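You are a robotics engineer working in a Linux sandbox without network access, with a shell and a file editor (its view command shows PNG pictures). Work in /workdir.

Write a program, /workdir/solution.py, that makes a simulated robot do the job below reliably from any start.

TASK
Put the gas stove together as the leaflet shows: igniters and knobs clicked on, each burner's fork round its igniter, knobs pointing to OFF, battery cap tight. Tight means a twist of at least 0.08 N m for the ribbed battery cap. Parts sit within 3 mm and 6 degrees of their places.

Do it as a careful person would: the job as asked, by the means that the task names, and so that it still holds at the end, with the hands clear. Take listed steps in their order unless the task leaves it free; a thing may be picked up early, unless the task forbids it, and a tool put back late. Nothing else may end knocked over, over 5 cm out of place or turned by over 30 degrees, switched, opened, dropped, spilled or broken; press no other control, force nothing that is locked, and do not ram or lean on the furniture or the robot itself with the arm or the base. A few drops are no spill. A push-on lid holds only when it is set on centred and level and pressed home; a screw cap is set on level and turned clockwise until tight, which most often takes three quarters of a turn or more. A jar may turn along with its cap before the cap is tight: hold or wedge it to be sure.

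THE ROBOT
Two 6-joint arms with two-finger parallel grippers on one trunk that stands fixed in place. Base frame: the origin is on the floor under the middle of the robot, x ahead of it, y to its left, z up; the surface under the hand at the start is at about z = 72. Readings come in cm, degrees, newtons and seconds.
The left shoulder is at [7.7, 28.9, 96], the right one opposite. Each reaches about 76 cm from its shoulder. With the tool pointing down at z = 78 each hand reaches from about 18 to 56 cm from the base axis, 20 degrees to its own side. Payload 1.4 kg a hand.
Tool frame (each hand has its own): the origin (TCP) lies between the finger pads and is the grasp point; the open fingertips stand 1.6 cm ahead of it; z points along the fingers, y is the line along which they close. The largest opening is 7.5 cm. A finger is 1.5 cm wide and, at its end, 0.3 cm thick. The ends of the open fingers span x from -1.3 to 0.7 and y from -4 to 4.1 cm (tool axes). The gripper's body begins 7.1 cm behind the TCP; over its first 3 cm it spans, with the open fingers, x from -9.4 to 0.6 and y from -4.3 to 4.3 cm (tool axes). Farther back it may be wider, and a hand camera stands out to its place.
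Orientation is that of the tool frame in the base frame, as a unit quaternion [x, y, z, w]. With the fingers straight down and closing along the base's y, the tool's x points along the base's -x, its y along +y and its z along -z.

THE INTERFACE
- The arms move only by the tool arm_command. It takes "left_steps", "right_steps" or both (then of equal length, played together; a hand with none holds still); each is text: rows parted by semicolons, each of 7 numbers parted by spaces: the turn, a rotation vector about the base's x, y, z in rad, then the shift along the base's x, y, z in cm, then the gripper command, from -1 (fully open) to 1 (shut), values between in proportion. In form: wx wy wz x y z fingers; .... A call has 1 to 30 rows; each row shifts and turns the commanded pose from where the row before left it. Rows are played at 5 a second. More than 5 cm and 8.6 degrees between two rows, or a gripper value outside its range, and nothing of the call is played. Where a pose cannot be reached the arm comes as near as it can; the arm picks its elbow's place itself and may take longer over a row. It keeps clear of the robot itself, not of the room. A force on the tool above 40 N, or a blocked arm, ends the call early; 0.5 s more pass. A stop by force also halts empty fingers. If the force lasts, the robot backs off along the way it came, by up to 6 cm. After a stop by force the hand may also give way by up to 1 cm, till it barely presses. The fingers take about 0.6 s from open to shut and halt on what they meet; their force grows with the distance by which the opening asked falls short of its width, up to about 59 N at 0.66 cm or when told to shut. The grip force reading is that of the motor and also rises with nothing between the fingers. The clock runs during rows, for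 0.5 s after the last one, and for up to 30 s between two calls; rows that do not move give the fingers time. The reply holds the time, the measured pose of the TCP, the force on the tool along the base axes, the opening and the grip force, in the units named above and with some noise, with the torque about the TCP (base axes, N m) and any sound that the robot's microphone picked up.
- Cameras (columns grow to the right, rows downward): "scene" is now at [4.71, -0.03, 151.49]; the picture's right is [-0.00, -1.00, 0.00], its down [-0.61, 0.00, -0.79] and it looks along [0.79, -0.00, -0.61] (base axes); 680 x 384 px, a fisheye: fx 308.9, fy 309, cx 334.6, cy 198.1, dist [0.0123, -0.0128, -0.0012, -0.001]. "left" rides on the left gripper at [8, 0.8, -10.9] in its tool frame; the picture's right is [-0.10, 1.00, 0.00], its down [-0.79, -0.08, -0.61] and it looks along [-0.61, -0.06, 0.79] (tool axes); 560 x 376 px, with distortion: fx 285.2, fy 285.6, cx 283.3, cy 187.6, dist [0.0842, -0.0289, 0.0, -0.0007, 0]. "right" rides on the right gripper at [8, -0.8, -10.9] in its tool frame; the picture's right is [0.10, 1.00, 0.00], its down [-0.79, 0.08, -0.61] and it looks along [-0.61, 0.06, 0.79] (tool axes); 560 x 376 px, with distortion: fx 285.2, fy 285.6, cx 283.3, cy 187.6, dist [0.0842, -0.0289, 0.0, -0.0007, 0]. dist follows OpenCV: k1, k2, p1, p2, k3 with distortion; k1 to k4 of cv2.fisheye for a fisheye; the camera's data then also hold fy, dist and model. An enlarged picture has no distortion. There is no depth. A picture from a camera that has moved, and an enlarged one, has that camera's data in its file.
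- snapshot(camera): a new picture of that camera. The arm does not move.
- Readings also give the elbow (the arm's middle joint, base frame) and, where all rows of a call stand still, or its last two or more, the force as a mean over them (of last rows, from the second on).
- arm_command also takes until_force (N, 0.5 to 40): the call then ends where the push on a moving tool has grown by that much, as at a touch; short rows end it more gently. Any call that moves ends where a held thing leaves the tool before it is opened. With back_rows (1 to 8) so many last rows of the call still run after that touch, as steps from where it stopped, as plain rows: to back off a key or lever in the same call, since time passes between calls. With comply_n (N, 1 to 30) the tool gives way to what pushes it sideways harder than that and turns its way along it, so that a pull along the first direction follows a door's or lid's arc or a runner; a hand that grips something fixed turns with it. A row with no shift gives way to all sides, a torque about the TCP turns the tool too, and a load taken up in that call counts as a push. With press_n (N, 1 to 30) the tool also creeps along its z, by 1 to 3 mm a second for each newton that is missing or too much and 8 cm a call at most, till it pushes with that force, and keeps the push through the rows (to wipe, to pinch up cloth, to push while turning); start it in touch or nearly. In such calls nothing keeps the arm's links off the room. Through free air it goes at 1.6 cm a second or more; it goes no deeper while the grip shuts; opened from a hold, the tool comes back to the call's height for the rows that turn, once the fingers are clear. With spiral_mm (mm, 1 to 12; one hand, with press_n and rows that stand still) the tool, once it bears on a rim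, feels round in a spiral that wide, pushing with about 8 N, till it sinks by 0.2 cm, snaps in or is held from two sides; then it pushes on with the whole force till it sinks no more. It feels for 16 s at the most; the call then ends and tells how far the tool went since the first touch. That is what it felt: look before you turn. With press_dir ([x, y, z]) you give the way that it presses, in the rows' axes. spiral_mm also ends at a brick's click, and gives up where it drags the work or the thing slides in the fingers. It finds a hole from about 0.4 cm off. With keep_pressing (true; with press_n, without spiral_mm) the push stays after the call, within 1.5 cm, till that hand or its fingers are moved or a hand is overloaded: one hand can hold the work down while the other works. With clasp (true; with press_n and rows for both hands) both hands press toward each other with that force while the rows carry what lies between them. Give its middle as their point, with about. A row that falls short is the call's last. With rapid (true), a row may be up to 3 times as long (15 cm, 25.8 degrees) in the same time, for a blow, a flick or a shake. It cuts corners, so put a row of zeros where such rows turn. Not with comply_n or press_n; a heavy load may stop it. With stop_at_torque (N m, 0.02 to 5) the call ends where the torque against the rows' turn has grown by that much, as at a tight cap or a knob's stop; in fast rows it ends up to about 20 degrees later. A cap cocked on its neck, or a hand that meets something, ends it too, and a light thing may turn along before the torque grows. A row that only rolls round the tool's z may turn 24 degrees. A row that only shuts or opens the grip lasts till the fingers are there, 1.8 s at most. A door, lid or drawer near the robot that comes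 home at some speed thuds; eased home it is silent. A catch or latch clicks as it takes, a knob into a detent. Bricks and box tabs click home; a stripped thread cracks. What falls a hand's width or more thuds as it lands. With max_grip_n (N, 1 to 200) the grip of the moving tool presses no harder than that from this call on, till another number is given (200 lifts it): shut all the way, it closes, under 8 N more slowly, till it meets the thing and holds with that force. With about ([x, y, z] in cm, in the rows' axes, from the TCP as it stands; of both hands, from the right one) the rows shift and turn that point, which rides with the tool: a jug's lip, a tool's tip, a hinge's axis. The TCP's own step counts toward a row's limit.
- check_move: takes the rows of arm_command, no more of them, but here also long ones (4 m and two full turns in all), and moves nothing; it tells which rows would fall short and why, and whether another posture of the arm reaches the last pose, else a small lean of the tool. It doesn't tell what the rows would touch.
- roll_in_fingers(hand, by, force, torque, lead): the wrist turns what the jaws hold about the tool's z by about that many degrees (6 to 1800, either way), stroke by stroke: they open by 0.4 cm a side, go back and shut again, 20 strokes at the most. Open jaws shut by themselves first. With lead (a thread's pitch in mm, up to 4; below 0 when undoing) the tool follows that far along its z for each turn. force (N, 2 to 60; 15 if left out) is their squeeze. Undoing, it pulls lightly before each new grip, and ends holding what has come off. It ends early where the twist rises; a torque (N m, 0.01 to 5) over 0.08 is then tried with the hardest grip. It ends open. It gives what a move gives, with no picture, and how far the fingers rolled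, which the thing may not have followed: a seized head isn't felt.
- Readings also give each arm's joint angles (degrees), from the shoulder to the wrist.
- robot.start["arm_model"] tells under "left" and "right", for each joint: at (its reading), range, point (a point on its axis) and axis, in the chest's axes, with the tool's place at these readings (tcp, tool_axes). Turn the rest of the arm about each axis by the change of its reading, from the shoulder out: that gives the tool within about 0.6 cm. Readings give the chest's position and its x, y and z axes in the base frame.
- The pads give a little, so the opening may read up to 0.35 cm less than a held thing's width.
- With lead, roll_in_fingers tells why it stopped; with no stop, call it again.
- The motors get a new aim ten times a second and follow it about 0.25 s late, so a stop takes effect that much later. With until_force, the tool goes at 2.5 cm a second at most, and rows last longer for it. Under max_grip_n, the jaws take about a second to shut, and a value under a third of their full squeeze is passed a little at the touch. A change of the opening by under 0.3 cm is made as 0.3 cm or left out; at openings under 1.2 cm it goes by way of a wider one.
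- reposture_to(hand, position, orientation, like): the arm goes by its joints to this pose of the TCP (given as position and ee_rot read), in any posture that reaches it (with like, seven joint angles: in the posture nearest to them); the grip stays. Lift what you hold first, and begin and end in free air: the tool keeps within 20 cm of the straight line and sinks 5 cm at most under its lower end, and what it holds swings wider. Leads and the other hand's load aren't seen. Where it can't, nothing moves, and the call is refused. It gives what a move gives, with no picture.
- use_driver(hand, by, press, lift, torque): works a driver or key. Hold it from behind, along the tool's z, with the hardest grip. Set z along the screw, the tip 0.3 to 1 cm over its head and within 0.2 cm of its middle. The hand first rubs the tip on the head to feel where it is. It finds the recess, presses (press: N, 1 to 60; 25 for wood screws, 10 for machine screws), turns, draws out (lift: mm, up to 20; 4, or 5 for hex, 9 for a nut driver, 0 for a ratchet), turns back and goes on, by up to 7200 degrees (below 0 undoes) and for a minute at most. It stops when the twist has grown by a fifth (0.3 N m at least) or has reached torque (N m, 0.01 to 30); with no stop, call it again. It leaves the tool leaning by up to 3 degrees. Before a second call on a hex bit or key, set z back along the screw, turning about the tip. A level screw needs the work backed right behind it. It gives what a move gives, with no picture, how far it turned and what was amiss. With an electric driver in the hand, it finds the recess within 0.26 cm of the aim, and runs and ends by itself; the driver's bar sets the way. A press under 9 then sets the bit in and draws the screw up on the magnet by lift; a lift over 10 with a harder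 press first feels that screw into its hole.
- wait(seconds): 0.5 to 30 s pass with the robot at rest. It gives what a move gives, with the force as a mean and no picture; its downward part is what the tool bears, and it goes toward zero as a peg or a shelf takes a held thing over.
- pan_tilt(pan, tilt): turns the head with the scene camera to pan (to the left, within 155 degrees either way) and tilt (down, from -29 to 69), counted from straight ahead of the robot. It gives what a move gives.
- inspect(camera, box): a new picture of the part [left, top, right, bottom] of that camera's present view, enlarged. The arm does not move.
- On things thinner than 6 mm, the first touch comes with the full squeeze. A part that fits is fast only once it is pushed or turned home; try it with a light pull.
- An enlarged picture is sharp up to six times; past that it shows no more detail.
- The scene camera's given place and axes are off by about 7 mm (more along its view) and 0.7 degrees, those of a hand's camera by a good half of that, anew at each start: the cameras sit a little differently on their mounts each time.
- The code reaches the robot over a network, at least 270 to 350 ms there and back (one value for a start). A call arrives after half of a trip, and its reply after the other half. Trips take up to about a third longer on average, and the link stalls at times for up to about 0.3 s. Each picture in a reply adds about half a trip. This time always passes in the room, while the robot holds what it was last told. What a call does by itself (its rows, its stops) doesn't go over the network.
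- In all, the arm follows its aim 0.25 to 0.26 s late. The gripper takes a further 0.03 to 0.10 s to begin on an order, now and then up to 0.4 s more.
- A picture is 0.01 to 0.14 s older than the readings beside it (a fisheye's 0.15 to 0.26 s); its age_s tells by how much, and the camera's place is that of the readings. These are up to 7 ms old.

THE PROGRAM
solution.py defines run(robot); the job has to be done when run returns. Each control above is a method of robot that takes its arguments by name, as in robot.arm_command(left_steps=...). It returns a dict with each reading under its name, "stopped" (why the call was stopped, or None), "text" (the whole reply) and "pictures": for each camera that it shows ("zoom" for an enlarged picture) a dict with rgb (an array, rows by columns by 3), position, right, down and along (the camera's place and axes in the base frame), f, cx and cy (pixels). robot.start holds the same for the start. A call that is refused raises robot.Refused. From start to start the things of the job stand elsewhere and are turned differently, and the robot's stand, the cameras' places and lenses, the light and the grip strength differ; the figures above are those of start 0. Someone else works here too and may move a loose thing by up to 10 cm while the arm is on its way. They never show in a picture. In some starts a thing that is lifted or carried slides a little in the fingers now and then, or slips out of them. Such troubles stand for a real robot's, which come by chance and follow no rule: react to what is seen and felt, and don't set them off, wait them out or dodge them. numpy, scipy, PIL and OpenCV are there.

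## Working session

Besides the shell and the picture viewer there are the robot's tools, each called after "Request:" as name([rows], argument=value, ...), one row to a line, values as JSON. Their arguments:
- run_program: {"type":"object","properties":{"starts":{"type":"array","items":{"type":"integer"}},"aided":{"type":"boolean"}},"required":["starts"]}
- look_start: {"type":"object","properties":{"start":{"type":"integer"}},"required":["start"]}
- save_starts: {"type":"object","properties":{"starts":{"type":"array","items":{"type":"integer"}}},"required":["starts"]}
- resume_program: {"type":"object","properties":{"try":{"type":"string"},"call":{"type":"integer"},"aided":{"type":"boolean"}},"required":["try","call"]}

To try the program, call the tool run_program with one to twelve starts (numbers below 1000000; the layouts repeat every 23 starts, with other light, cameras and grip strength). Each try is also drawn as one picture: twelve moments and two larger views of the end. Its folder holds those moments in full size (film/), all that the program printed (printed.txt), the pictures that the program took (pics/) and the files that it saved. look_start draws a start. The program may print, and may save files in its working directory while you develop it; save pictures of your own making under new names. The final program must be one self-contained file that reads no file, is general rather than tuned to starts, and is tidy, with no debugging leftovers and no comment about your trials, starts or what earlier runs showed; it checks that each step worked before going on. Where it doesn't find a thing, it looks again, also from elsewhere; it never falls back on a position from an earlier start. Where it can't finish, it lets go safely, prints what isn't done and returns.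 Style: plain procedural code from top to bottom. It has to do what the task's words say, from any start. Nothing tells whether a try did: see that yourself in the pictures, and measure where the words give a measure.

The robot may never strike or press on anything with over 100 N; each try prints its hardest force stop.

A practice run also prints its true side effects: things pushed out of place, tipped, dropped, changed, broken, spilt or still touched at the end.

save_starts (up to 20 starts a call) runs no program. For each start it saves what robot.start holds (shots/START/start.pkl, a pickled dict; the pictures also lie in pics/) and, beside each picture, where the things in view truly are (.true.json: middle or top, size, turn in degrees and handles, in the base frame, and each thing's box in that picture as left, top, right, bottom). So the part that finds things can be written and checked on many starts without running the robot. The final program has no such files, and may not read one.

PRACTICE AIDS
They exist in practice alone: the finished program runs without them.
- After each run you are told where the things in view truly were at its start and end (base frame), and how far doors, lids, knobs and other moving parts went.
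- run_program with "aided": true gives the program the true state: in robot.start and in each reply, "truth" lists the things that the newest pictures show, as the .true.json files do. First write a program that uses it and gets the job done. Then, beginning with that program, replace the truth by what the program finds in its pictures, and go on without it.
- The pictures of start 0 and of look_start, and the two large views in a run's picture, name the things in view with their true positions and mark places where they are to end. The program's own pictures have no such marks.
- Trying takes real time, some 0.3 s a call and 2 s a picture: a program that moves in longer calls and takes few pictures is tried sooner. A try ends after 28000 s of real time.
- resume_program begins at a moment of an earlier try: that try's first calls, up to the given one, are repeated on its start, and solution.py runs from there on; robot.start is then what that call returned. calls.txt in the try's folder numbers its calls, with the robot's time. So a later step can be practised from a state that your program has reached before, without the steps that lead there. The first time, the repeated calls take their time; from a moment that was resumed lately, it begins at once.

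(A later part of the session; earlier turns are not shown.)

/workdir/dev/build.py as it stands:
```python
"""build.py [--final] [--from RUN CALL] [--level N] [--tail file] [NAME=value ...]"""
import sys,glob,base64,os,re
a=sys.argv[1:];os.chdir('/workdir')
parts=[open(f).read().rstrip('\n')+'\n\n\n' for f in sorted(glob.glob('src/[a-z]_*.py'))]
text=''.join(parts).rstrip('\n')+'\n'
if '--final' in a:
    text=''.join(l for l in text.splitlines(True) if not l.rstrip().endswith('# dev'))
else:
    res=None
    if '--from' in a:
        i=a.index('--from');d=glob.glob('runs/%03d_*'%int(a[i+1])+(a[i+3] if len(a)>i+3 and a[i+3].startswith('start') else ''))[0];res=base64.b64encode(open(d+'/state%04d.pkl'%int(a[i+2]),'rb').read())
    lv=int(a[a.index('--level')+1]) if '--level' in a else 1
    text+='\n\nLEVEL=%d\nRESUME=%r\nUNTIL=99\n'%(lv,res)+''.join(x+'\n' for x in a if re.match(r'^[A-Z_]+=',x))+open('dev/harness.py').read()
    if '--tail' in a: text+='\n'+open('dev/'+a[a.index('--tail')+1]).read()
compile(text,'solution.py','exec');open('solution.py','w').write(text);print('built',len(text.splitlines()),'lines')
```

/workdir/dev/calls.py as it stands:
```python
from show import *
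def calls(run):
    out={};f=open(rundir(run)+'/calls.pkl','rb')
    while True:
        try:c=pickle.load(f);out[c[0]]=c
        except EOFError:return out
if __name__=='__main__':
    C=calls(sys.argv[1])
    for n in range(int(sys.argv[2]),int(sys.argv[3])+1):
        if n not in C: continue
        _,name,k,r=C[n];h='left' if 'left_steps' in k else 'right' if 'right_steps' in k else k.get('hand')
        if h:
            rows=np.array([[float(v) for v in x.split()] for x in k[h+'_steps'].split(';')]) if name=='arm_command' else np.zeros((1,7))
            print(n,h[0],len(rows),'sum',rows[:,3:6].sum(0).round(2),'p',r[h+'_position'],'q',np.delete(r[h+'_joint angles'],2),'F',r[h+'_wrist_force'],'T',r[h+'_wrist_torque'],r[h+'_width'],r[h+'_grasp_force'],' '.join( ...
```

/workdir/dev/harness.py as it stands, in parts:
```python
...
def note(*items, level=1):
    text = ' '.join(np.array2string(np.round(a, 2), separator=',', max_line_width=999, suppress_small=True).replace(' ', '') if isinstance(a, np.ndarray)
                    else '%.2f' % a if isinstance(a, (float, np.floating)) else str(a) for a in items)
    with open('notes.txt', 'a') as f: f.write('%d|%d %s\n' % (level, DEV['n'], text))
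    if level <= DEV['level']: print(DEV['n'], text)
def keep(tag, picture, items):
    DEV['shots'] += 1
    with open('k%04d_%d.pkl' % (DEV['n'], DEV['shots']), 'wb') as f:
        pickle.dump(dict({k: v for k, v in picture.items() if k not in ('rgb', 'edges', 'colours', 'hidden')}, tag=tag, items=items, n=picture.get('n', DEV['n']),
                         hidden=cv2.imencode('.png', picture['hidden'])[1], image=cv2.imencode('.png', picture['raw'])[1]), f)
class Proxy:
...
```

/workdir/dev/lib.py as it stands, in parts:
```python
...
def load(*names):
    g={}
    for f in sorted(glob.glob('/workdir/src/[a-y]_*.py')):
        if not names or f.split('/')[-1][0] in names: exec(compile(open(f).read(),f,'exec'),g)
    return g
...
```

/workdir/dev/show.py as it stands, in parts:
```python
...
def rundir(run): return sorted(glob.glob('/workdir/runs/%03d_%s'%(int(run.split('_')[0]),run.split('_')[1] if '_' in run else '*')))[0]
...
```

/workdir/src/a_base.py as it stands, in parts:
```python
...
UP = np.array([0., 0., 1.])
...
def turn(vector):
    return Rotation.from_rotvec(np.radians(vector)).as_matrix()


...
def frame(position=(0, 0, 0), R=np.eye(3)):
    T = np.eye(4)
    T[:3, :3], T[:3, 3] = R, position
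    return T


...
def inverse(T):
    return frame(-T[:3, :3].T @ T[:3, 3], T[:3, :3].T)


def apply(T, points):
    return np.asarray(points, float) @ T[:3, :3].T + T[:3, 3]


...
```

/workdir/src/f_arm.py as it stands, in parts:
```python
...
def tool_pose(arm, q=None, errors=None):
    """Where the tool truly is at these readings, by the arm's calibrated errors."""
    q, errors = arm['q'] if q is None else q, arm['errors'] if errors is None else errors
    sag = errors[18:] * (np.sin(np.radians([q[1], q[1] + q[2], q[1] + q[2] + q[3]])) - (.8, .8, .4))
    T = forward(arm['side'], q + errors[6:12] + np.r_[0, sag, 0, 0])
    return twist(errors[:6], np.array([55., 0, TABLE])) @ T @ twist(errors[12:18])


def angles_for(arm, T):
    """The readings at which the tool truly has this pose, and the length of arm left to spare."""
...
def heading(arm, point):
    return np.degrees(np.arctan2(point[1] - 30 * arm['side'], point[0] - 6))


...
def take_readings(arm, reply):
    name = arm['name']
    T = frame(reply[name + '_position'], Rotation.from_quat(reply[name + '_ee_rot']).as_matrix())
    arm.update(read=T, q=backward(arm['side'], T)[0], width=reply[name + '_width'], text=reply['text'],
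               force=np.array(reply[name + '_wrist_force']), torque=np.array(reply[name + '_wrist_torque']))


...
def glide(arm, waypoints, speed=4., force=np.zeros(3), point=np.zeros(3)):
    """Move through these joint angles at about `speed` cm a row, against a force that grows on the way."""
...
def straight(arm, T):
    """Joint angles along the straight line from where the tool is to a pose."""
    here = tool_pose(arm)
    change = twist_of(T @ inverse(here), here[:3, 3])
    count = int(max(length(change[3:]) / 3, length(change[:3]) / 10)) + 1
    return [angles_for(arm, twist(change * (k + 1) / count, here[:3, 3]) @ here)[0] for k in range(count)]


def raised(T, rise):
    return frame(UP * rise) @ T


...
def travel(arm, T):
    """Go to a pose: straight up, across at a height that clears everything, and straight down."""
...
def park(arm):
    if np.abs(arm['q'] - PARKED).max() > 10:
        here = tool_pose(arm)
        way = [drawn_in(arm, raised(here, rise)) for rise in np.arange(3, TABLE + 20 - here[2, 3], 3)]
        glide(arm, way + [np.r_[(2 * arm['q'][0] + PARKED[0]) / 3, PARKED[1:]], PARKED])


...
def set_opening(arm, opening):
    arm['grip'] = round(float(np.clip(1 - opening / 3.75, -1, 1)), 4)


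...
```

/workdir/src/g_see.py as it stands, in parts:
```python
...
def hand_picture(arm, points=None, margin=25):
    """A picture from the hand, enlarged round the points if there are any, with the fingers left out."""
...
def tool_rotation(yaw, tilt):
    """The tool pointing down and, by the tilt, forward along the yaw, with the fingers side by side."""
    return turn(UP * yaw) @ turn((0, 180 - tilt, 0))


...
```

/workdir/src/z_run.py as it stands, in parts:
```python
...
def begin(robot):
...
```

```bash
cd /workdir/dev; grep -v '^[34]' ../runs/017_start0/notes.txt | cut -c3-170 | sed -n '17,200p'
```

```text
13 sighting large flame ring 1.75 [49.65,33.4,72.02] 6.18 True
13 sighting bezel 1.74 [35.28,23.53,72.01] 3.87 False
13 sighting small flame ring 1.68 [47.32,-23.57,72.02] 10.34 True
13 sighting large burner head 1.54 [59.54,34.29,71.98] -91.13 True
13 sighting large flame ring 1.50 [49.67,33.39,72.02] 3.52 False
13 sighting small burner head 1.46 [58.07,-27.8,71.98] -119.97 True
13 sighting large burner head 1.43 [59.55,34.27,71.99] -173.79 False
13 sighting small burner head 1.26 [39.1,-13.62,71.99] -3.73 False
13 sighting small burner cap 1.23 [70.37,36.25,71.98] -1.65 False
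13 sighting small burner head 1.22 [39.05,-13.63,71.99] 3.94 False
13 sighting small burner cap 1.22 [70.34,36.18,72.01] -2.80 False
13 sighting small burner head 1.17 [34.57,23.03,71.99] -62.06 False
13 sighting small burner cap 1.16 [68.65,-28.72,72.02] 13.79 False
13 sighting large burner cap 1.15 [36.71,-21.68,71.96] 13.23 False
13 sighting small burner cap 1.14 [78.54,-31.58,71.99] 6.12 False
13 sighting small burner head 1.12 [34.62,23.,71.98] -123.30 False
13 sighting large burner head 1.11 [58.2,-27.22,72.] -61.82 False
13 sighting bezel 0.99 [59.13,-28.34,71.99] 3.56 False
13 sighting small burner head 0.93 [48.46,23.65,71.99] 10.23 False
13 sighting small burner head 0.91 [81.66,-20.17,71.94] -175.83 False
13 sighting large burner head 0.90 [85.77,16.14,71.97] -10.52 False
13 sighting small burner head 0.87 [86.44,16.8,72.03] -16.91 False
13 sighting small burner cap 0.84 [37.97,31.3,72.04] 7.71 False
13 sighting large burner cap 0.84 [77.83,-33.39,71.98] -1.30 False
13 sighting large burner head 0.78 [107.68,55.84,72.03] -28.11 False
13 sighting large burner cap 0.78 [70.37,35.3,71.97] 2.85 False
13 sighting large burner cap 0.77 [70.3,35.27,71.99] -3.31 False
13 sighting small burner head 0.76 [59.35,34.17,72.06] 52.67 False
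13 sighting small burner cap 0.75 [37.94,31.36,72.05] 8.50 False
13 sighting large burner cap 0.72 [68.35,-30.19,72.02] -1.86 False
13 sighting large burner head 0.72 [107.34,48.76,71.98] -21.83 False
13 sighting large burner head 0.58 [106.35,-53.51,71.88] -179.86 False
13 sighting large burner head 0.57 [82.94,-18.73,72.02] 36.09 False
13 sighting large burner head 0.57 [82.95,-18.77,72.02] 30.22 False
13 sighting battery cap 1.89 [77.94,-31.99,72.01] -1.32 True
13 sighting knob 1.79 [70.26,36.64,72.] -120.73 True
13 sighting knob 1.76 [70.26,36.64,72.] -120.85 False
13 sighting knob 1.73 [68.47,-29.05,72.04] -67.64 True
13 sighting battery cap 1.11 [70.01,36.28,72.] 2.29 False
13 sighting battery cap 1.10 [68.4,-28.66,71.97] 2.00 False
13 sighting battery cap 1.00 [70.01,36.25,71.99] -3.53 False
13 sighting knob 0.41 [78.4,-31.96,71.99] -5.01 False
15 calibrate 0.96 [0.5,1.74,-0.38,-0.06,-0.23,-0.32]
17 calibrate 0.92 [0.09,-0.12,0.36,0.17,0.07,0.12]
19 calibrate 0.94 [-0.36,0.07,-0.54,-0.32,-0.5,-0.03]
21 calibrate 0.93 [-0.06,-0.01,-0.06,0.01,-0.05,-0.04]
23 calibrate 0.92 [0.28,0.13,-0.1,0.18,0.02,-0.26]
25 calibrate 0.93 [-0.04,0.03,-0.01,0.05,0.05,0.11]
25 errors [0.18,-1.11,-0.11,0.32,0.4,0.61,-0.09,0.01,0.85,-1.16,-0.21,0.58,0.07,-0.26,-0.03,0.07,0.01,-0.05,0.71,-0.03,0.66]
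28 calibrate 0.98 [2.74,-2.63,-1.03,-0.25,0.47,0.21]
30 calibrate 0.96 [0.11,-0.14,-0.52,0.14,-0.1,0.13]
32 calibrate 0.98 [0.39,0.23,0.17,-0.3,0.34,-0.08]
34 calibrate 0.96 [0.,-0.06,0.04,-0.01,0.04,-0.]
36 calibrate 0.95 [-0.37,-0.1,-0.,0.12,-0.04,-0.11]
38 calibrate 0.95 [0.04,-0.05,0.01,0.13,-0.03,0.11]
38 errors [-0.59,-0.67,0.49,1.79,0.27,0.08,-0.01,0.06,0.59,3.28,0.25,-0.77,-0.,0.1,-0.,0.06,-0.01,-0.04,0.39,-0.21,0.82]
39 ==  0 igniter -1 t 248
39 plan igniter 25.39 left 25.00
41 thing igniter 0.95 [-0.12,-0.2,0.06,-0.18,0.49,-0.05] 0.94
43 thing igniter 0.93 [0.11,-0.01,0.88,0.11,0.16,-0.11] 0.83
43 settled 0 off 0.15 dz 0.08 turn [-0.15,-0.48,0.91]
45 gripped 0.92 [-0.37,-0.36,-0.51,-0.23,0.01,0.]
48 held 0.93 [0.12,-0.1,-0.05,0.03,-0.01,0.01]
49 stove 0.94 [-0.04,0.1,-0.17,0.01,-0.16,-0.01] [0.25,0.5,0.31,0.14,0.07,0.11]
52 settled 2 off 0.01 dz -0.57 turn [0.75,0.14,-0.07]
52    aimed off [0.21,-0.,1.54] turn [-0.69,-0.32,0.07] F [-6.,1.,-1.] w 0.92
55 stove 0.93 [0.05,0.15,-0.05,0.03,-0.08,-0.06] [0.24,0.47,0.34,0.14,0.07,0.1]
55    entered off [-0.09,-0.,0.17] turn [-0.6,0.66,-0.03] F [0.,-0.,3.] w 0.92
56 ==  before push t 329
57    pushed 16 off [-0.02,-0.01,0.24] turn [-0.64,0.43,0.01] F [-1.,0.,0.] w 0.92
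59 HEARD heard: snap
59    pushed 20 off [-0.,0.02,0.07] turn [-0.64,0.43,0.01] F [-3.,1.,2.] w 0.92
64 seated 0.89 [-0.5,0.75,0.03,0.04,-0.07,0.23]
64 ==  1 igniter 1 t 359
64 plan igniter 35.37 right 35.00
67 thing igniter 0.96 [0.13,-0.09,0.01,-0.28,0.66,-0.02] 0.96
69 thing igniter 0.96 [-0.12,0.07,-2.5,-0.03,0.1,-0.17] 0.79
70 settled 1 off 0.11 dz -0.10 turn [-0.93,-0.03,-2.76]
72 gripped 0.88 [2.12,0.38,1.82,0.13,0.09,0.03]
75 held 0.90 [-0.44,0.3,0.32,-0.11,0.03,-0.1]
76 stove 0.96 [0.03,-0.,0.11,0.06,0.27,0.07] [0.23,0.48,0.36,0.14,0.1,0.08]
82 settled 5 off 0.04 dz -0.65 turn [-0.67,0.11,-0.15]
82    aimed off [0.15,-0.02,1.62] turn [0.56,-0.38,0.15] F [-1.,0.,0.] w 0.88
85 stove 0.90 [0.01,0.19,-0.05,0.08,0.02,-0.12] [0.23,0.46,0.38,0.14,0.11,0.07]
85    entered off [-0.02,0.17,0.84] turn [0.41,0.28,0.27] F [-5.,-3.,4.] w 0.88
92 settled 4 off 0.05 dz -0.48 turn [-0.19,0.29,0.08]
92    aimed off [0.14,-0.05,1.45] turn [0.05,-0.34,-0.08] F [1.,0.,-0.] w 0.88
95 stove 0.86 [0.03,0.15,-0.04,0.11,0.03,-0.08] [0.23,0.48,0.4,0.14,0.11,0.07]
95    entered off [-0.15,-0.04,0.17] turn [0.02,0.55,-0.04] F [-2.,-0.,3.] w 0.88
96 ==  before push t 493
97 HEARD heard: snap
97    pushed 16 off [-0.01,0.01,0.23] turn [0.11,0.18,0.02] F [1.,1.,3.] w 0.88
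102 seated 0.87 [-1.11,-0.51,-0.05,-0.01,-0.07,0.41]
102 ==  2 mixer tube -1 t 514
102 plan mixer tube 35.39 left 35.00
105 thing mixer tube 0.98 [-0.02,0.06,3.9,-0.27,0.63,-0.13] 0.46
107 thing mixer tube 0.86 [0.1,0.47,-1.64,0.08,-0.01,-0.08] 0.38
108 settled 1 off 0.16 dz 0.04 turn [0.23,0.62,-1.13]
110 gripped 1.70 [0.75,0.63,0.76,-0.24,0.16,0.07]
113 held 0.87 [-0.21,0.5,0.16,-0.,-0.01,0.02]
114 stove 0.93 [-0.02,0.03,-0.12,0.04,-0.13,0.04] [0.29,0.57,0.43,0.16,0.08,0.09]
118 settled 3 off 0.02 dz -0.63 turn [0.18,0.33,-0.05]
118    aimed off [0.21,0.02,2.58] turn [-0.1,-0.36,0.05] F [2.,0.,-1.] w 1.70
121 stove 0.90 [0.04,0.19,-0.11,0.02,-0.07,-0.] [0.27,0.52,0.46,0.17,0.07,0.09]
121    entered off [-0.09,0.,1.02] turn [-0.04,0.83,-0.02] F [-2.,-0.,1.] w 1.70
123    lowered off [-0.06,0.03,-0.04] turn [0.,0.58,0.01] F [3.,-0.,6.] w 1.70
128 seated 0.80 [0.97,-1.11,-0.05,0.07,-0.03,0.14]
128 ==  3 mixer tube 1 t 629
128 plan mixer tube 40.37 right 40.00
131 thing mixer tube 0.97 [-0.14,-0.04,4.31,-0.58,0.51,-0.09] 0.50
133 thing mixer tube 0.85 [-0.25,0.38,-2.32,-0.06,0.17,-0.07] 0.43
134 settled 1 off 0.12 dz 0.06 turn [-0.83,0.21,-2.51]
136 gripped 1.70 [1.87,0.73,1.65,-0.08,0.12,-0.02]
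139 held 0.85 [0.09,0.23,-0.08,-0.02,0.03,-0.05]
140 stove 0.95 [0.03,-0.06,0.05,0.1,0.21,0.08] [0.26,0.53,0.46,0.16,0.11,0.08]
143 settled 2 off 0.07 dz -1.01 turn [-0.79,0.41,-0.42]
143    aimed off [0.3,0.05,2.96] turn [0.56,-0.7,0.42] F [5.,2.,0.] w 1.70
146 stove 0.82 [0.06,0.18,0.06,0.12,0.08,-0.03] [0.27,0.53,0.51,0.17,0.11,0.08]
146    entered off [-0.04,0.05,1.15] turn [0.24,0.23,0.3] F [-2.,-1.,2.] w 1.70
148    lowered off [0.02,0.09,-0.01] turn [0.28,0.06,0.27] F [-0.,0.,5.] w 1.70
153 seated 0.74 [1.27,1.29,0.02,-0.1,-0.02,0.4]
153 ==  4 drip ring -1 t 737
153 plan drip ring 33.22 left 30.00
156 thing drip ring 0.94 [0.,0.15,-0.04,-0.02,0.11,-0.08] -0.08
158 thing drip ring 0.80 [-0.04,0.13,-0.05,-0.02,0.09,-0.12] -0.20
167 settled 8 off 0.78 dz -0.16 turn [0.74,-1.24,0.29]
169 gripped 1.90 [-0.21,-1.25,-0.11,-0.39,0.22,0.46]
170 STOP stopped in row 4 (left hand): the held thing left the tool; the commanded pose is now the measured one
```

```bash
cd /workdir/dev; grep -A22 '4 drip ring' ../runs/017_start0/notes.txt | cut -c3-150; python calls.py 17 157 170 | cut -c1-150; python show.py 17 2 690 156 158:r 128:r 102:r
```

```text
153 ==  4 drip ring -1 t 737
153 plan drip ring 33.22 left 30.00
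154 glide right 23.37 [-0.5,0.,0.,0.,0.,0.] [-0.08,0.92,-0.94,0.32,0.76,-0.35]
155 glide left 36.71 [-0.1,1.45,0.8,-1.1,-0.07,-0.13] [-0.01,0.39,0.24,0.94,-0.3,-0.33]
156 thing drip ring 0.94 [0.,0.15,-0.04,-0.02,0.11,-0.08] -0.08
157 glide left 36.82 [-0.1,1.45,0.8,-1.1,0.52,0.32] [-0.02,-0.27,-0.13,2.01,-0.16,-0.06]
158 thing drip ring 0.80 [-0.04,0.13,-0.05,-0.02,0.09,-0.12] -0.20
159 pulse [0.,0.7,0.,-1.5,0.,0.] [0.05,-0.06,-0.16,0.13,-0.11,0.02]
160 pulse [0.,0.8,0.,-1.5,0.47,0.] [0.1,0.02,0.01,-0.06,0.15,0.07]
161 pulse [0.,0.78,0.,-1.5,0.56,0.] [0.1,0.02,0.04,-0.04,0.01,-0.05]
162 pulse [0.,0.75,0.,-1.5,0.75,0.] [-0.04,0.02,-0.,-0.02,-0.02,-0.03]
163 pulse [0.,0.73,0.,-1.5,0.67,0.] [-0.13,-0.05,0.02,0.01,-0.02,0.03]
164 pulse [0.,0.77,0.,-1.5,0.43,0.] [0.07,-0.01,-0.03,0.04,0.03,0.06]
165 pulse [0.,0.79,0.,-1.5,0.57,0.] [0.02,0.02,-0.,0.,-0.03,-0.12]
166 pulse [0.,0.77,0.,-1.5,0.6,0.] [0.03,0.05,-0.09,0.12,0.15,-0.]
167 pulse [0.,0.74,0.,-1.5,0.52,0.] [0.02,0.,-0.01,0.01,0.01,0.02]
167 settled 8 off 0.78 dz -0.16 turn [0.74,-1.24,0.29]
169 gripped 1.90 [-0.21,-1.25,-0.11,-0.39,0.22,0.46]
170 STOP stopped in row 4 (left hand): the held thing left the tool; the commanded pose is now the measured one
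157 l 4 sum [-0.24  0.17 -4.11] p [37.02, 49.83, 73.31] q [-31.9  33.3 128.   -7.8  91.7   1.1] F [-0.7, -1.8, 7.8] T [0.0, 0.14, -0.03] 4.49 0.1 
159 l 3 sum [ 0.16 -0.12  0.96] p [37.05, 49.81, 73.35] q [-31.9  33.3 128.1  -7.9  91.6   1. ] F [0.1, 0.0, 2.8] T [0.09, 0.03, 0.0] 4.49 0.1 
160 l 3 sum [ 0.12 -0.    0.07] p [37.07, 49.79, 73.34] q [-31.9  33.3 128.   -7.9  91.7   1. ] F [-1.7, -1.8, 2.9] T [0.07, 0.0, 0.09] 4.49 0.0 
161 l 3 sum [ 0.02 -0.02 -0.01] p [37.08, 49.73, 73.32] q [-31.8  33.3 128.1  -7.9  91.7   1. ] F [-0.3, -0.2, 3.3] T [0.1, -0.03, 0.09] 4.49 0.0 
162 l 3 sum [ 0.01 -0.06 -0.02] p [37.07, 49.75, 73.31] q [-31.8  33.3 128.1  -7.9  91.7   1. ] F [-1.1, -1.8, 3.1] T [0.01, -0.09, 0.03] 4.49 0.1 
163 l 3 sum [-0.01  0.02 -0.01] p [37.03, 49.81, 73.33] q [-31.9  33.3 128.1  -7.9  91.7   1. ] F [0.3, 0.1, 3.8] T [-0.03, -0.06, 0.01] 4.49 0.1 
164 l 3 sum [-0.04  0.06  0.02] p [37.06, 49.78, 73.34] q [-31.8  33.3 128.1  -7.9  91.7   1. ] F [-1.7, -1.5, 3.4] T [0.01, -0.05, 0.02] 4.49 0.0 
165 l 3 sum [ 0.03 -0.03  0.01] p [37.06, 49.77, 73.33] q [-31.8  33.3 128.1  -7.9  91.7   1. ] F [0.7, -0.4, 2.7] T [0.04, -0.04, 0.03] 4.49 0.1 
166 l 3 sum [ 0.   -0.01 -0.01] p [37.05, 49.79, 73.32] q [-31.8  33.3 128.1  -7.9  91.8   1. ] F [-1.0, -0.1, 3.6] T [-0.07, -0.16, -0.06] 4.49 0.1 
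167 l 3 sum [-0.01  0.02 -0.01] p [37.06, 49.78, 73.32] q [-31.8  33.3 128.1  -8.   91.8   1. ] F [-1.5, 0.0, 4.7] T [-0.05, -0.14, -0.02] 4.49 0.1 
168 l 1 sum [0. 0. 0.] p [37.18, 49.78, 73.37] q [-31.8  33.2 128.1  -8.1  91.6   1.1] F [-1.3, -0.8, -0.3] T [-0.08, -0.12, -0.06] 1.9 21.5 
169 l 2 sum [0. 0. 0.] p [37.18, 49.78, 73.37] q [-31.8  33.2 128.1  -8.1  91.6   1.1] F [-1.1, -0.7, -0.2] T [0.0, -0.09, -0.02] 1.9 21.3 
170 l 4 sum [0.84 0.34 4.24] p [37.29, 49.81, 76.58] q [-31.8  27.2 127.1  -1.2  91.6   1.2] F [-0.4, -0.1, -2.7] T [0.04, -0.08, 0.03] 0.0 0.1 stoppe
```

View /tmp/m.png

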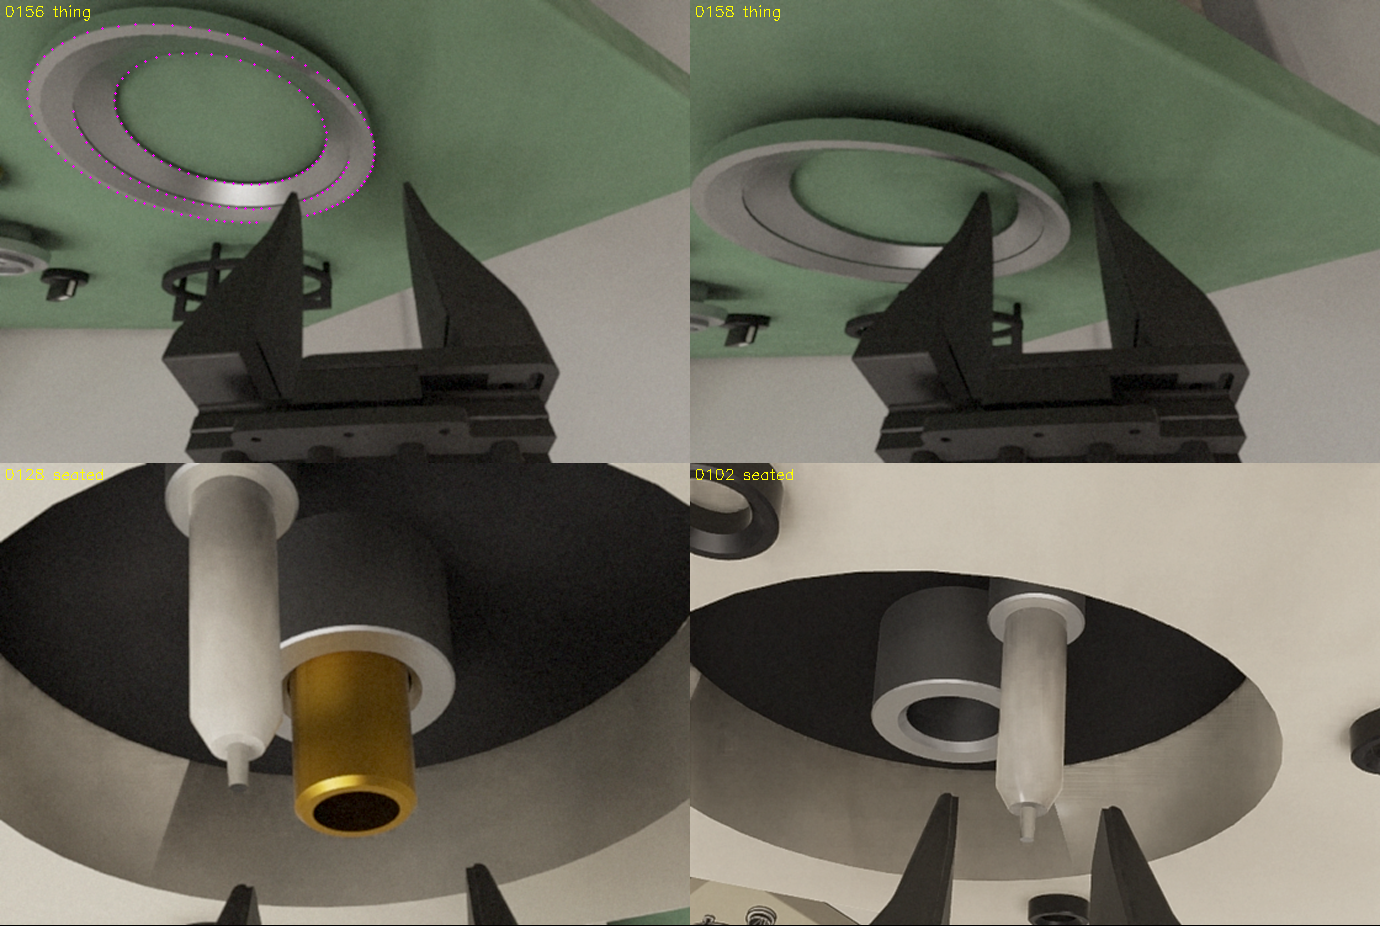

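```bash
cd /workdir/dev; cat > r4.py <<'E'
def run(robot):
    robot = Proxy(robot); job = begin(robot); arm = job['arms']['left']; park(job['arms']['right'])
    def thing_of(kind): return max((t for t in job['things'] if t['kind'] == kind), key=lambda t: t['pose'][1, 3])
    ring = thing_of('drip ring'); c = ring['pose'][:3, 3]
    set_opening(arm, 7.5)
    for off, yaw_extra, tilt, z in (((4, 0), 0, 55, 4.5), ((4, 0), 0, 58, 3.6), ((3, 0), 0, 40, 5), ((3, 0), 0, 10, 5)):
        yaw = heading(arm, c) + yaw_extra
        T = frame(c + turn(UP * yaw) @ (*off, z), tool_rotation(yaw, tilt))
        travel(arm, raised(T, 3)); glide(arm, straight(arm, T), 1.5)
        note('cam', apply(tool_pose(arm), arm['mount'][:3, 3]))
        keep('wide', hand_picture(arm), [('drip ring', ring['pose'])])
        for p in ((0, 6, 1), (0, -6, 1)):
            keep('zoom', hand_picture(arm, [c + turn(UP * yaw) @ p], 50), [('drip ring', ring['pose'])])
E
cd ..; python dev/build.py --from 17 153 --tail r4.py
```

```text
built 1243 lines
```

Request:
resume_program(try="017_start0", call=153)

```text
start 0: the program ran to its end; ended at 314 s after 21 calls; force stops 0; side effects: none; picture: runs/018_start0/film.png
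truly, at the start (base frame, cm): cream gas stove middle [61.2, 4.7, 75.9], turned -85.0 degrees; brass mixer tube middle [36.6, 14.8, 74.6], turned -75.0 degrees; drip ring middle [41.0, 45.6, 72.9], turned -88.0 degrees; large burner head middle [58.4, 33.6, 73.4], turned -64.0 degrees; large flame ring middle [49.2, 33.0, 72.6], turned -89.0 degrees; large burner cap middle [37.1, 31.5, 72.7], turned -92.0 degrees; black pan support middle [62.6, 52.5, 74.4], turned -97.0 degrees; chrome knob bezel middle [34.8, 23.2, 72.4], turned -78.0 degrees; brass mixer tube middle [41.9, -4.5, 74.6], turned -75.0 degrees; drip ring middle [44.8, -42.6, 72.9], turned -107.0 degrees; small burner head middle [56.9, -28.3, 73.4], turned -82.0 degrees; small flame ring middle [46.8, -23.9, 72.6], turned -99.0 degrees; small burner cap middle [36.7, -22.2, 72.7], turned -84.0 degrees; black pan support middle [64.9, -43.3, 74.4], turned -92.0 degrees; chrome knob bezel middle [39.3, -14.3, 72.4], turned -102.0 degrees; green igniter battery middle [39.3, 5.1, 75.1], turned -75.0 degrees
truly, at the end (base frame, cm): cream gas stove middle [61.2, 4.7, 75.9], turned -85.0 degrees; drip ring middle [41.0, 45.6, 72.9], turned -88.0 degrees; large burner head middle [58.4, 33.6, 73.4], turned -64.0 degrees; large flame ring middle [49.2, 33.0, 72.6], turned -89.0 degrees; large burner cap middle [37.1, 31.5, 72.7], turned -92.0 degrees; black pan support middle [62.6, 52.5, 74.4], turned -97.0 degrees; chrome knob bezel middle [34.8, 23.2, 72.4], turned -78.0 degrees; drip ring middle [44.8, -42.6, 72.9], turned -107.0 degrees; small burner head middle [56.9, -28.3, 73.4], turned -82.0 degrees; small flame ring middle [46.8, -23.9, 72.6], turned -99.0 degrees; small burner cap middle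 [36.7, -22.2, 72.7], turned -84.0 degrees; black pan support middle [64.9, -43.3, 74.4], turned -92.0 degrees; chrome knob bezel middle [39.3, -14.3, 72.4], turned -102.0 degrees; green igniter battery middle [38.9, 5.1, 75.1], turned -76.0 degrees; black stove knob middle [69.7, 36.3, 73.3], turned -119.0 degrees; black stove knob middle [68.0, -29.5, 73.3], turned -71.0 degrees
156 cam [31.79,42.54,76.15]
161 cam [31.92,42.58,74.62]
166 cam [31.34,42.23,80.24]
171 cam [34.73,43.83,86.63]
```

```bash
cd /workdir/dev; ls ../runs/018_start0/ | tr '\n' ' '; python show.py 18 3 465 wide:r zoom:r
```

```text
calls.pkl calls.txt film film.png k0157_1.pkl k0158_2.pkl k0159_3.pkl k0162_4.pkl k0163_5.pkl k0164_6.pkl k0167_7.pkl k0168_8.pkl k0169_9.pkl k0172_10.pkl k0173_11.pkl k0174_12.pkl notes.txt pics printed.txt solution.py 
```

View /tmp/m.png

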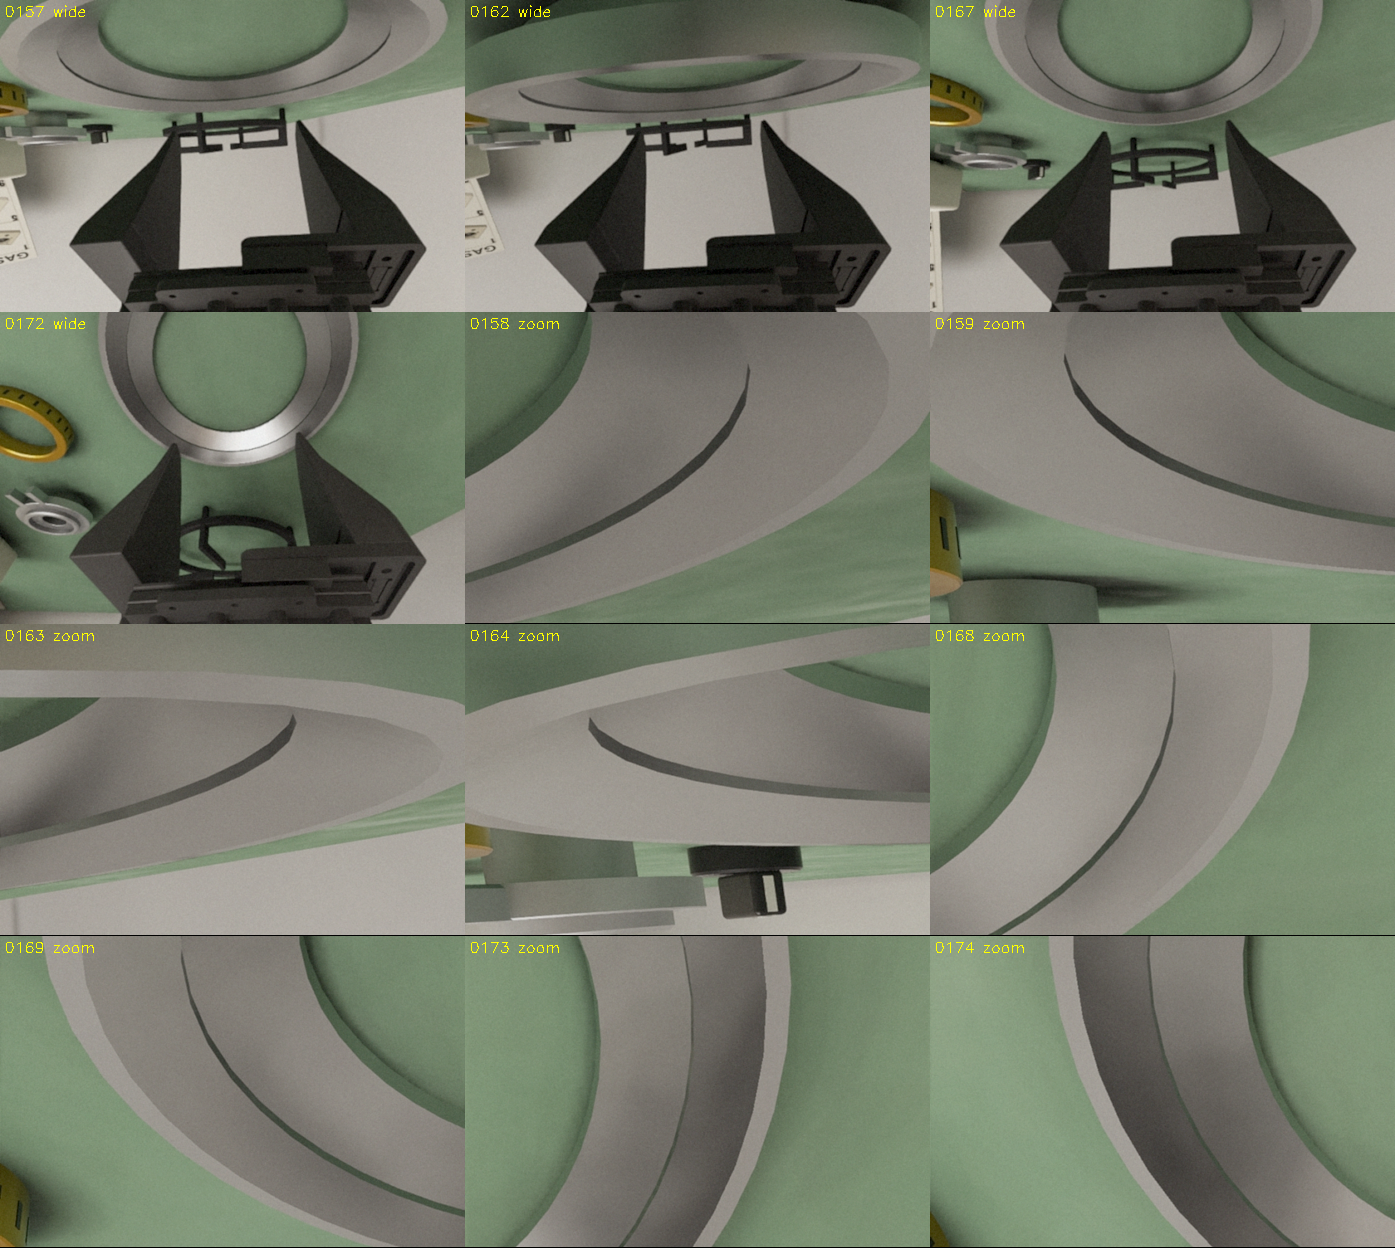

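```bash
cd /workdir/dev; cat > t16.py <<'E'
from calls import *
g=load();globals().update({k:v for k,v in g.items() if not k.startswith('__')})
for run in ('17','18'):
  C=calls(run);job=pickle.load(open(rundir('17')+'/state0153.pkl','rb'));notes={int(l[2:].split()[0]):l for l in open(rundir(run)+'/notes.txt') if ' glide ' in l}
  for f in sorted(glob.glob(rundir(run)+'/k*.pkl')):
    p=pickle.load(open(f,'rb'));n=p['n']
    if n<40 or n-1 not in notes: continue
    h='left' if 'left_steps' in C[n-1][2] else 'right';arm=job['arms'][h];r=C[n-1][3]
    take_readings(arm,r);q0=arm['q'];q1=angles_for(arm,p['pose']@inverse(arm['mount']))[0]
    print(n,p['tag'],(q1-q0).round(2),notes[n-1].split(' ',3)[3].strip())
E
python t16.py
```

```text
41 thing [-0.06  0.09 -0.08 -1.83 -0.07 -0.07] 37.00 [0.5,1.45,0.8,-1.1,-0.01,0.18] [0.39,0.82,-0.19,2.25,-0.94,-0.77]
43 thing [-0.13  0.08 -0.1  -0.95 -0.03  0.01] 37.01 [-0.5,1.45,0.8,-1.1,0.8,0.78] [-0.01,0.44,-0.07,1.14,-0.06,-0.16]
48 held [-0.01  0.11 -0.14 -1.62 -0.06 -0.04] 54.57 [0.12,1.45,0.8,-1.1,0.07,0.17] [-0.01,-0.,0.68,1.4,0.35,0.49]
64 seated [ 0.   -0.39  0.25  0.41 -0.03  0.03] 55.56 [-0.05,-1.45,-0.8,1.1,-0.03,-0.07] [-0.03,0.84,-0.26,-0.23,0.06,-0.03]
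67 thing [ 0.01 -0.09  0.23 -2.   -0.01 -0.05] 45.20 [0.5,1.45,0.8,-1.1,0.1,0.73] [0.35,0.71,0.1,1.83,-0.27,0.79]
69 thing [ 0.03 -0.01  0.11 -0.6   0.02 -0.02] 46.11 [0.5,1.45,0.8,-1.1,0.8,0.35] [-0.15,0.09,0.03,0.67,-0.27,0.02]
75 held [ 0.06  0.01  0.06 -1.78  0.04 -0.06] 61.23 [0.23,1.45,0.8,-1.1,0.21,0.29] [-0.05,0.17,0.49,1.26,0.17,0.03]
102 seated [ 0.05 -0.46  0.06  0.48  0.04  0.01] 61.86 [-0.09,-1.45,-0.8,1.1,-0.08,-0.11] [-0.08,0.59,1.06,-0.77,0.03,-0.03]
105 thing [-0.07  0.07 -0.   -1.16 -0.05 -0.07] 33.58 [0.17,1.45,0.8,-1.1,0.15,0.22] [0.14,0.52,0.07,1.56,-0.54,-0.56]
107 thing [-0.02 -0.01 -0.09 -0.77  0.04  0.18] 33.10 [-0.08,1.45,0.8,-1.1,0.8,0.78] [0.17,0.49,0.48,0.61,-0.03,-0.42]
113 held [-0.02  0.05  0.04 -1.9  -0.05 -0.02] 57.98 [0.1,1.45,0.8,-1.1,0.09,0.13] [0.01,0.69,-0.26,2.29,0.13,0.07]
124 lowered [ 0.04  0.08 -0.2   0.18 -0.02  0.01] 58.89 [0.01,1.45,0.8,-1.1,0.01,0.02] [-0.01,-0.14,0.49,-0.59,0.05,-0.01]
128 seated [-0.03 -0.23 -0.24  0.69 -0.07 -0.09] 59.03 [-0.05,-1.45,-0.8,1.1,-0.04,-0.06] [-0.01,0.85,-0.12,-0.49,0.11,0.09]
131 thing [ 0.03 -0.01  0.08 -0.95  0.07 -0.04] 43.67 [0.19,1.45,0.8,-1.1,0.19,0.22] [0.08,0.36,-0.16,1.,-0.2,1.07]
133 thing [ 0.05 -0.03  0.18 -0.9  -0.05 -0.21] 43.59 [0.42,1.45,0.8,-1.1,-0.8,-0.78] [-0.08,0.53,0.15,0.23,-0.01,0.21]
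139 held [-0.01  0.06  0.23 -1.47 -0.   -0.02] 63.97 [0.22,1.45,0.8,-1.1,0.22,0.26] [0.07,0.3,-0.02,1.79,-0.17,-0.01]
149 lowered [ 0.02 -0.07  0.25 -0.18  0.05 -0.06] 64.86 [0.03,1.45,0.8,-1.1,0.03,0.03] [0.03,-0.02,0.17,-0.33,0.01,0.08]
153 seated [ 0.04 -0.17  0.07  0.73  0.04  0.  ] 64.90 [-0.08,-1.45,-0.8,1.1,-0.09,-0.1] [-0.11,0.85,0.57,-0.8,-0.07,-0.05]
156 thing [-0.11 -0.15  0.15 -0.88  0.   -0.07] 36.71 [-0.1,1.45,0.8,-1.1,-0.07,-0.13] [-0.01,0.39,0.24,0.94,-0.3,-0.33]
158 thing [-0.06 -0.03  0.21 -0.18 -0.06 -0.11] 36.82 [-0.1,1.45,0.8,-1.1,0.52,0.32] [-0.02,-0.27,-0.13,2.01,-0.16,-0.06]
157 wide [ 0.02 -0.02 -0.01 -0.4   0.1   0.1 ] 42.32 [0.14,1.45,-0.78,-1.1,0.8,0.78] [-0.08,0.14,0.37,0.53,-0.44,-0.36]
162 wide [ 0.    0.05  0.07 -0.8  -0.02 -0.09] 42.46 [0.04,1.45,-0.8,-1.1,0.67,0.49] [-0.09,-0.01,-0.05,1.32,-0.19,-0.18]
167 wide [-0.11 -0.04  0.04 -0.42 -0.18 -0.14] 41.18 [0.07,1.45,0.8,-1.1,0.08,0.43] [0.1,0.32,0.11,0.87,0.09,-0.11]
172 wide [-0.02 -0.14  0.45 -0.75 -0.02 -0.08] 41.22 [-0.06,1.45,0.8,-1.1,-0.35,0.46] [-0.04,0.09,0.03,0.49,-0.02,-0.12]
```

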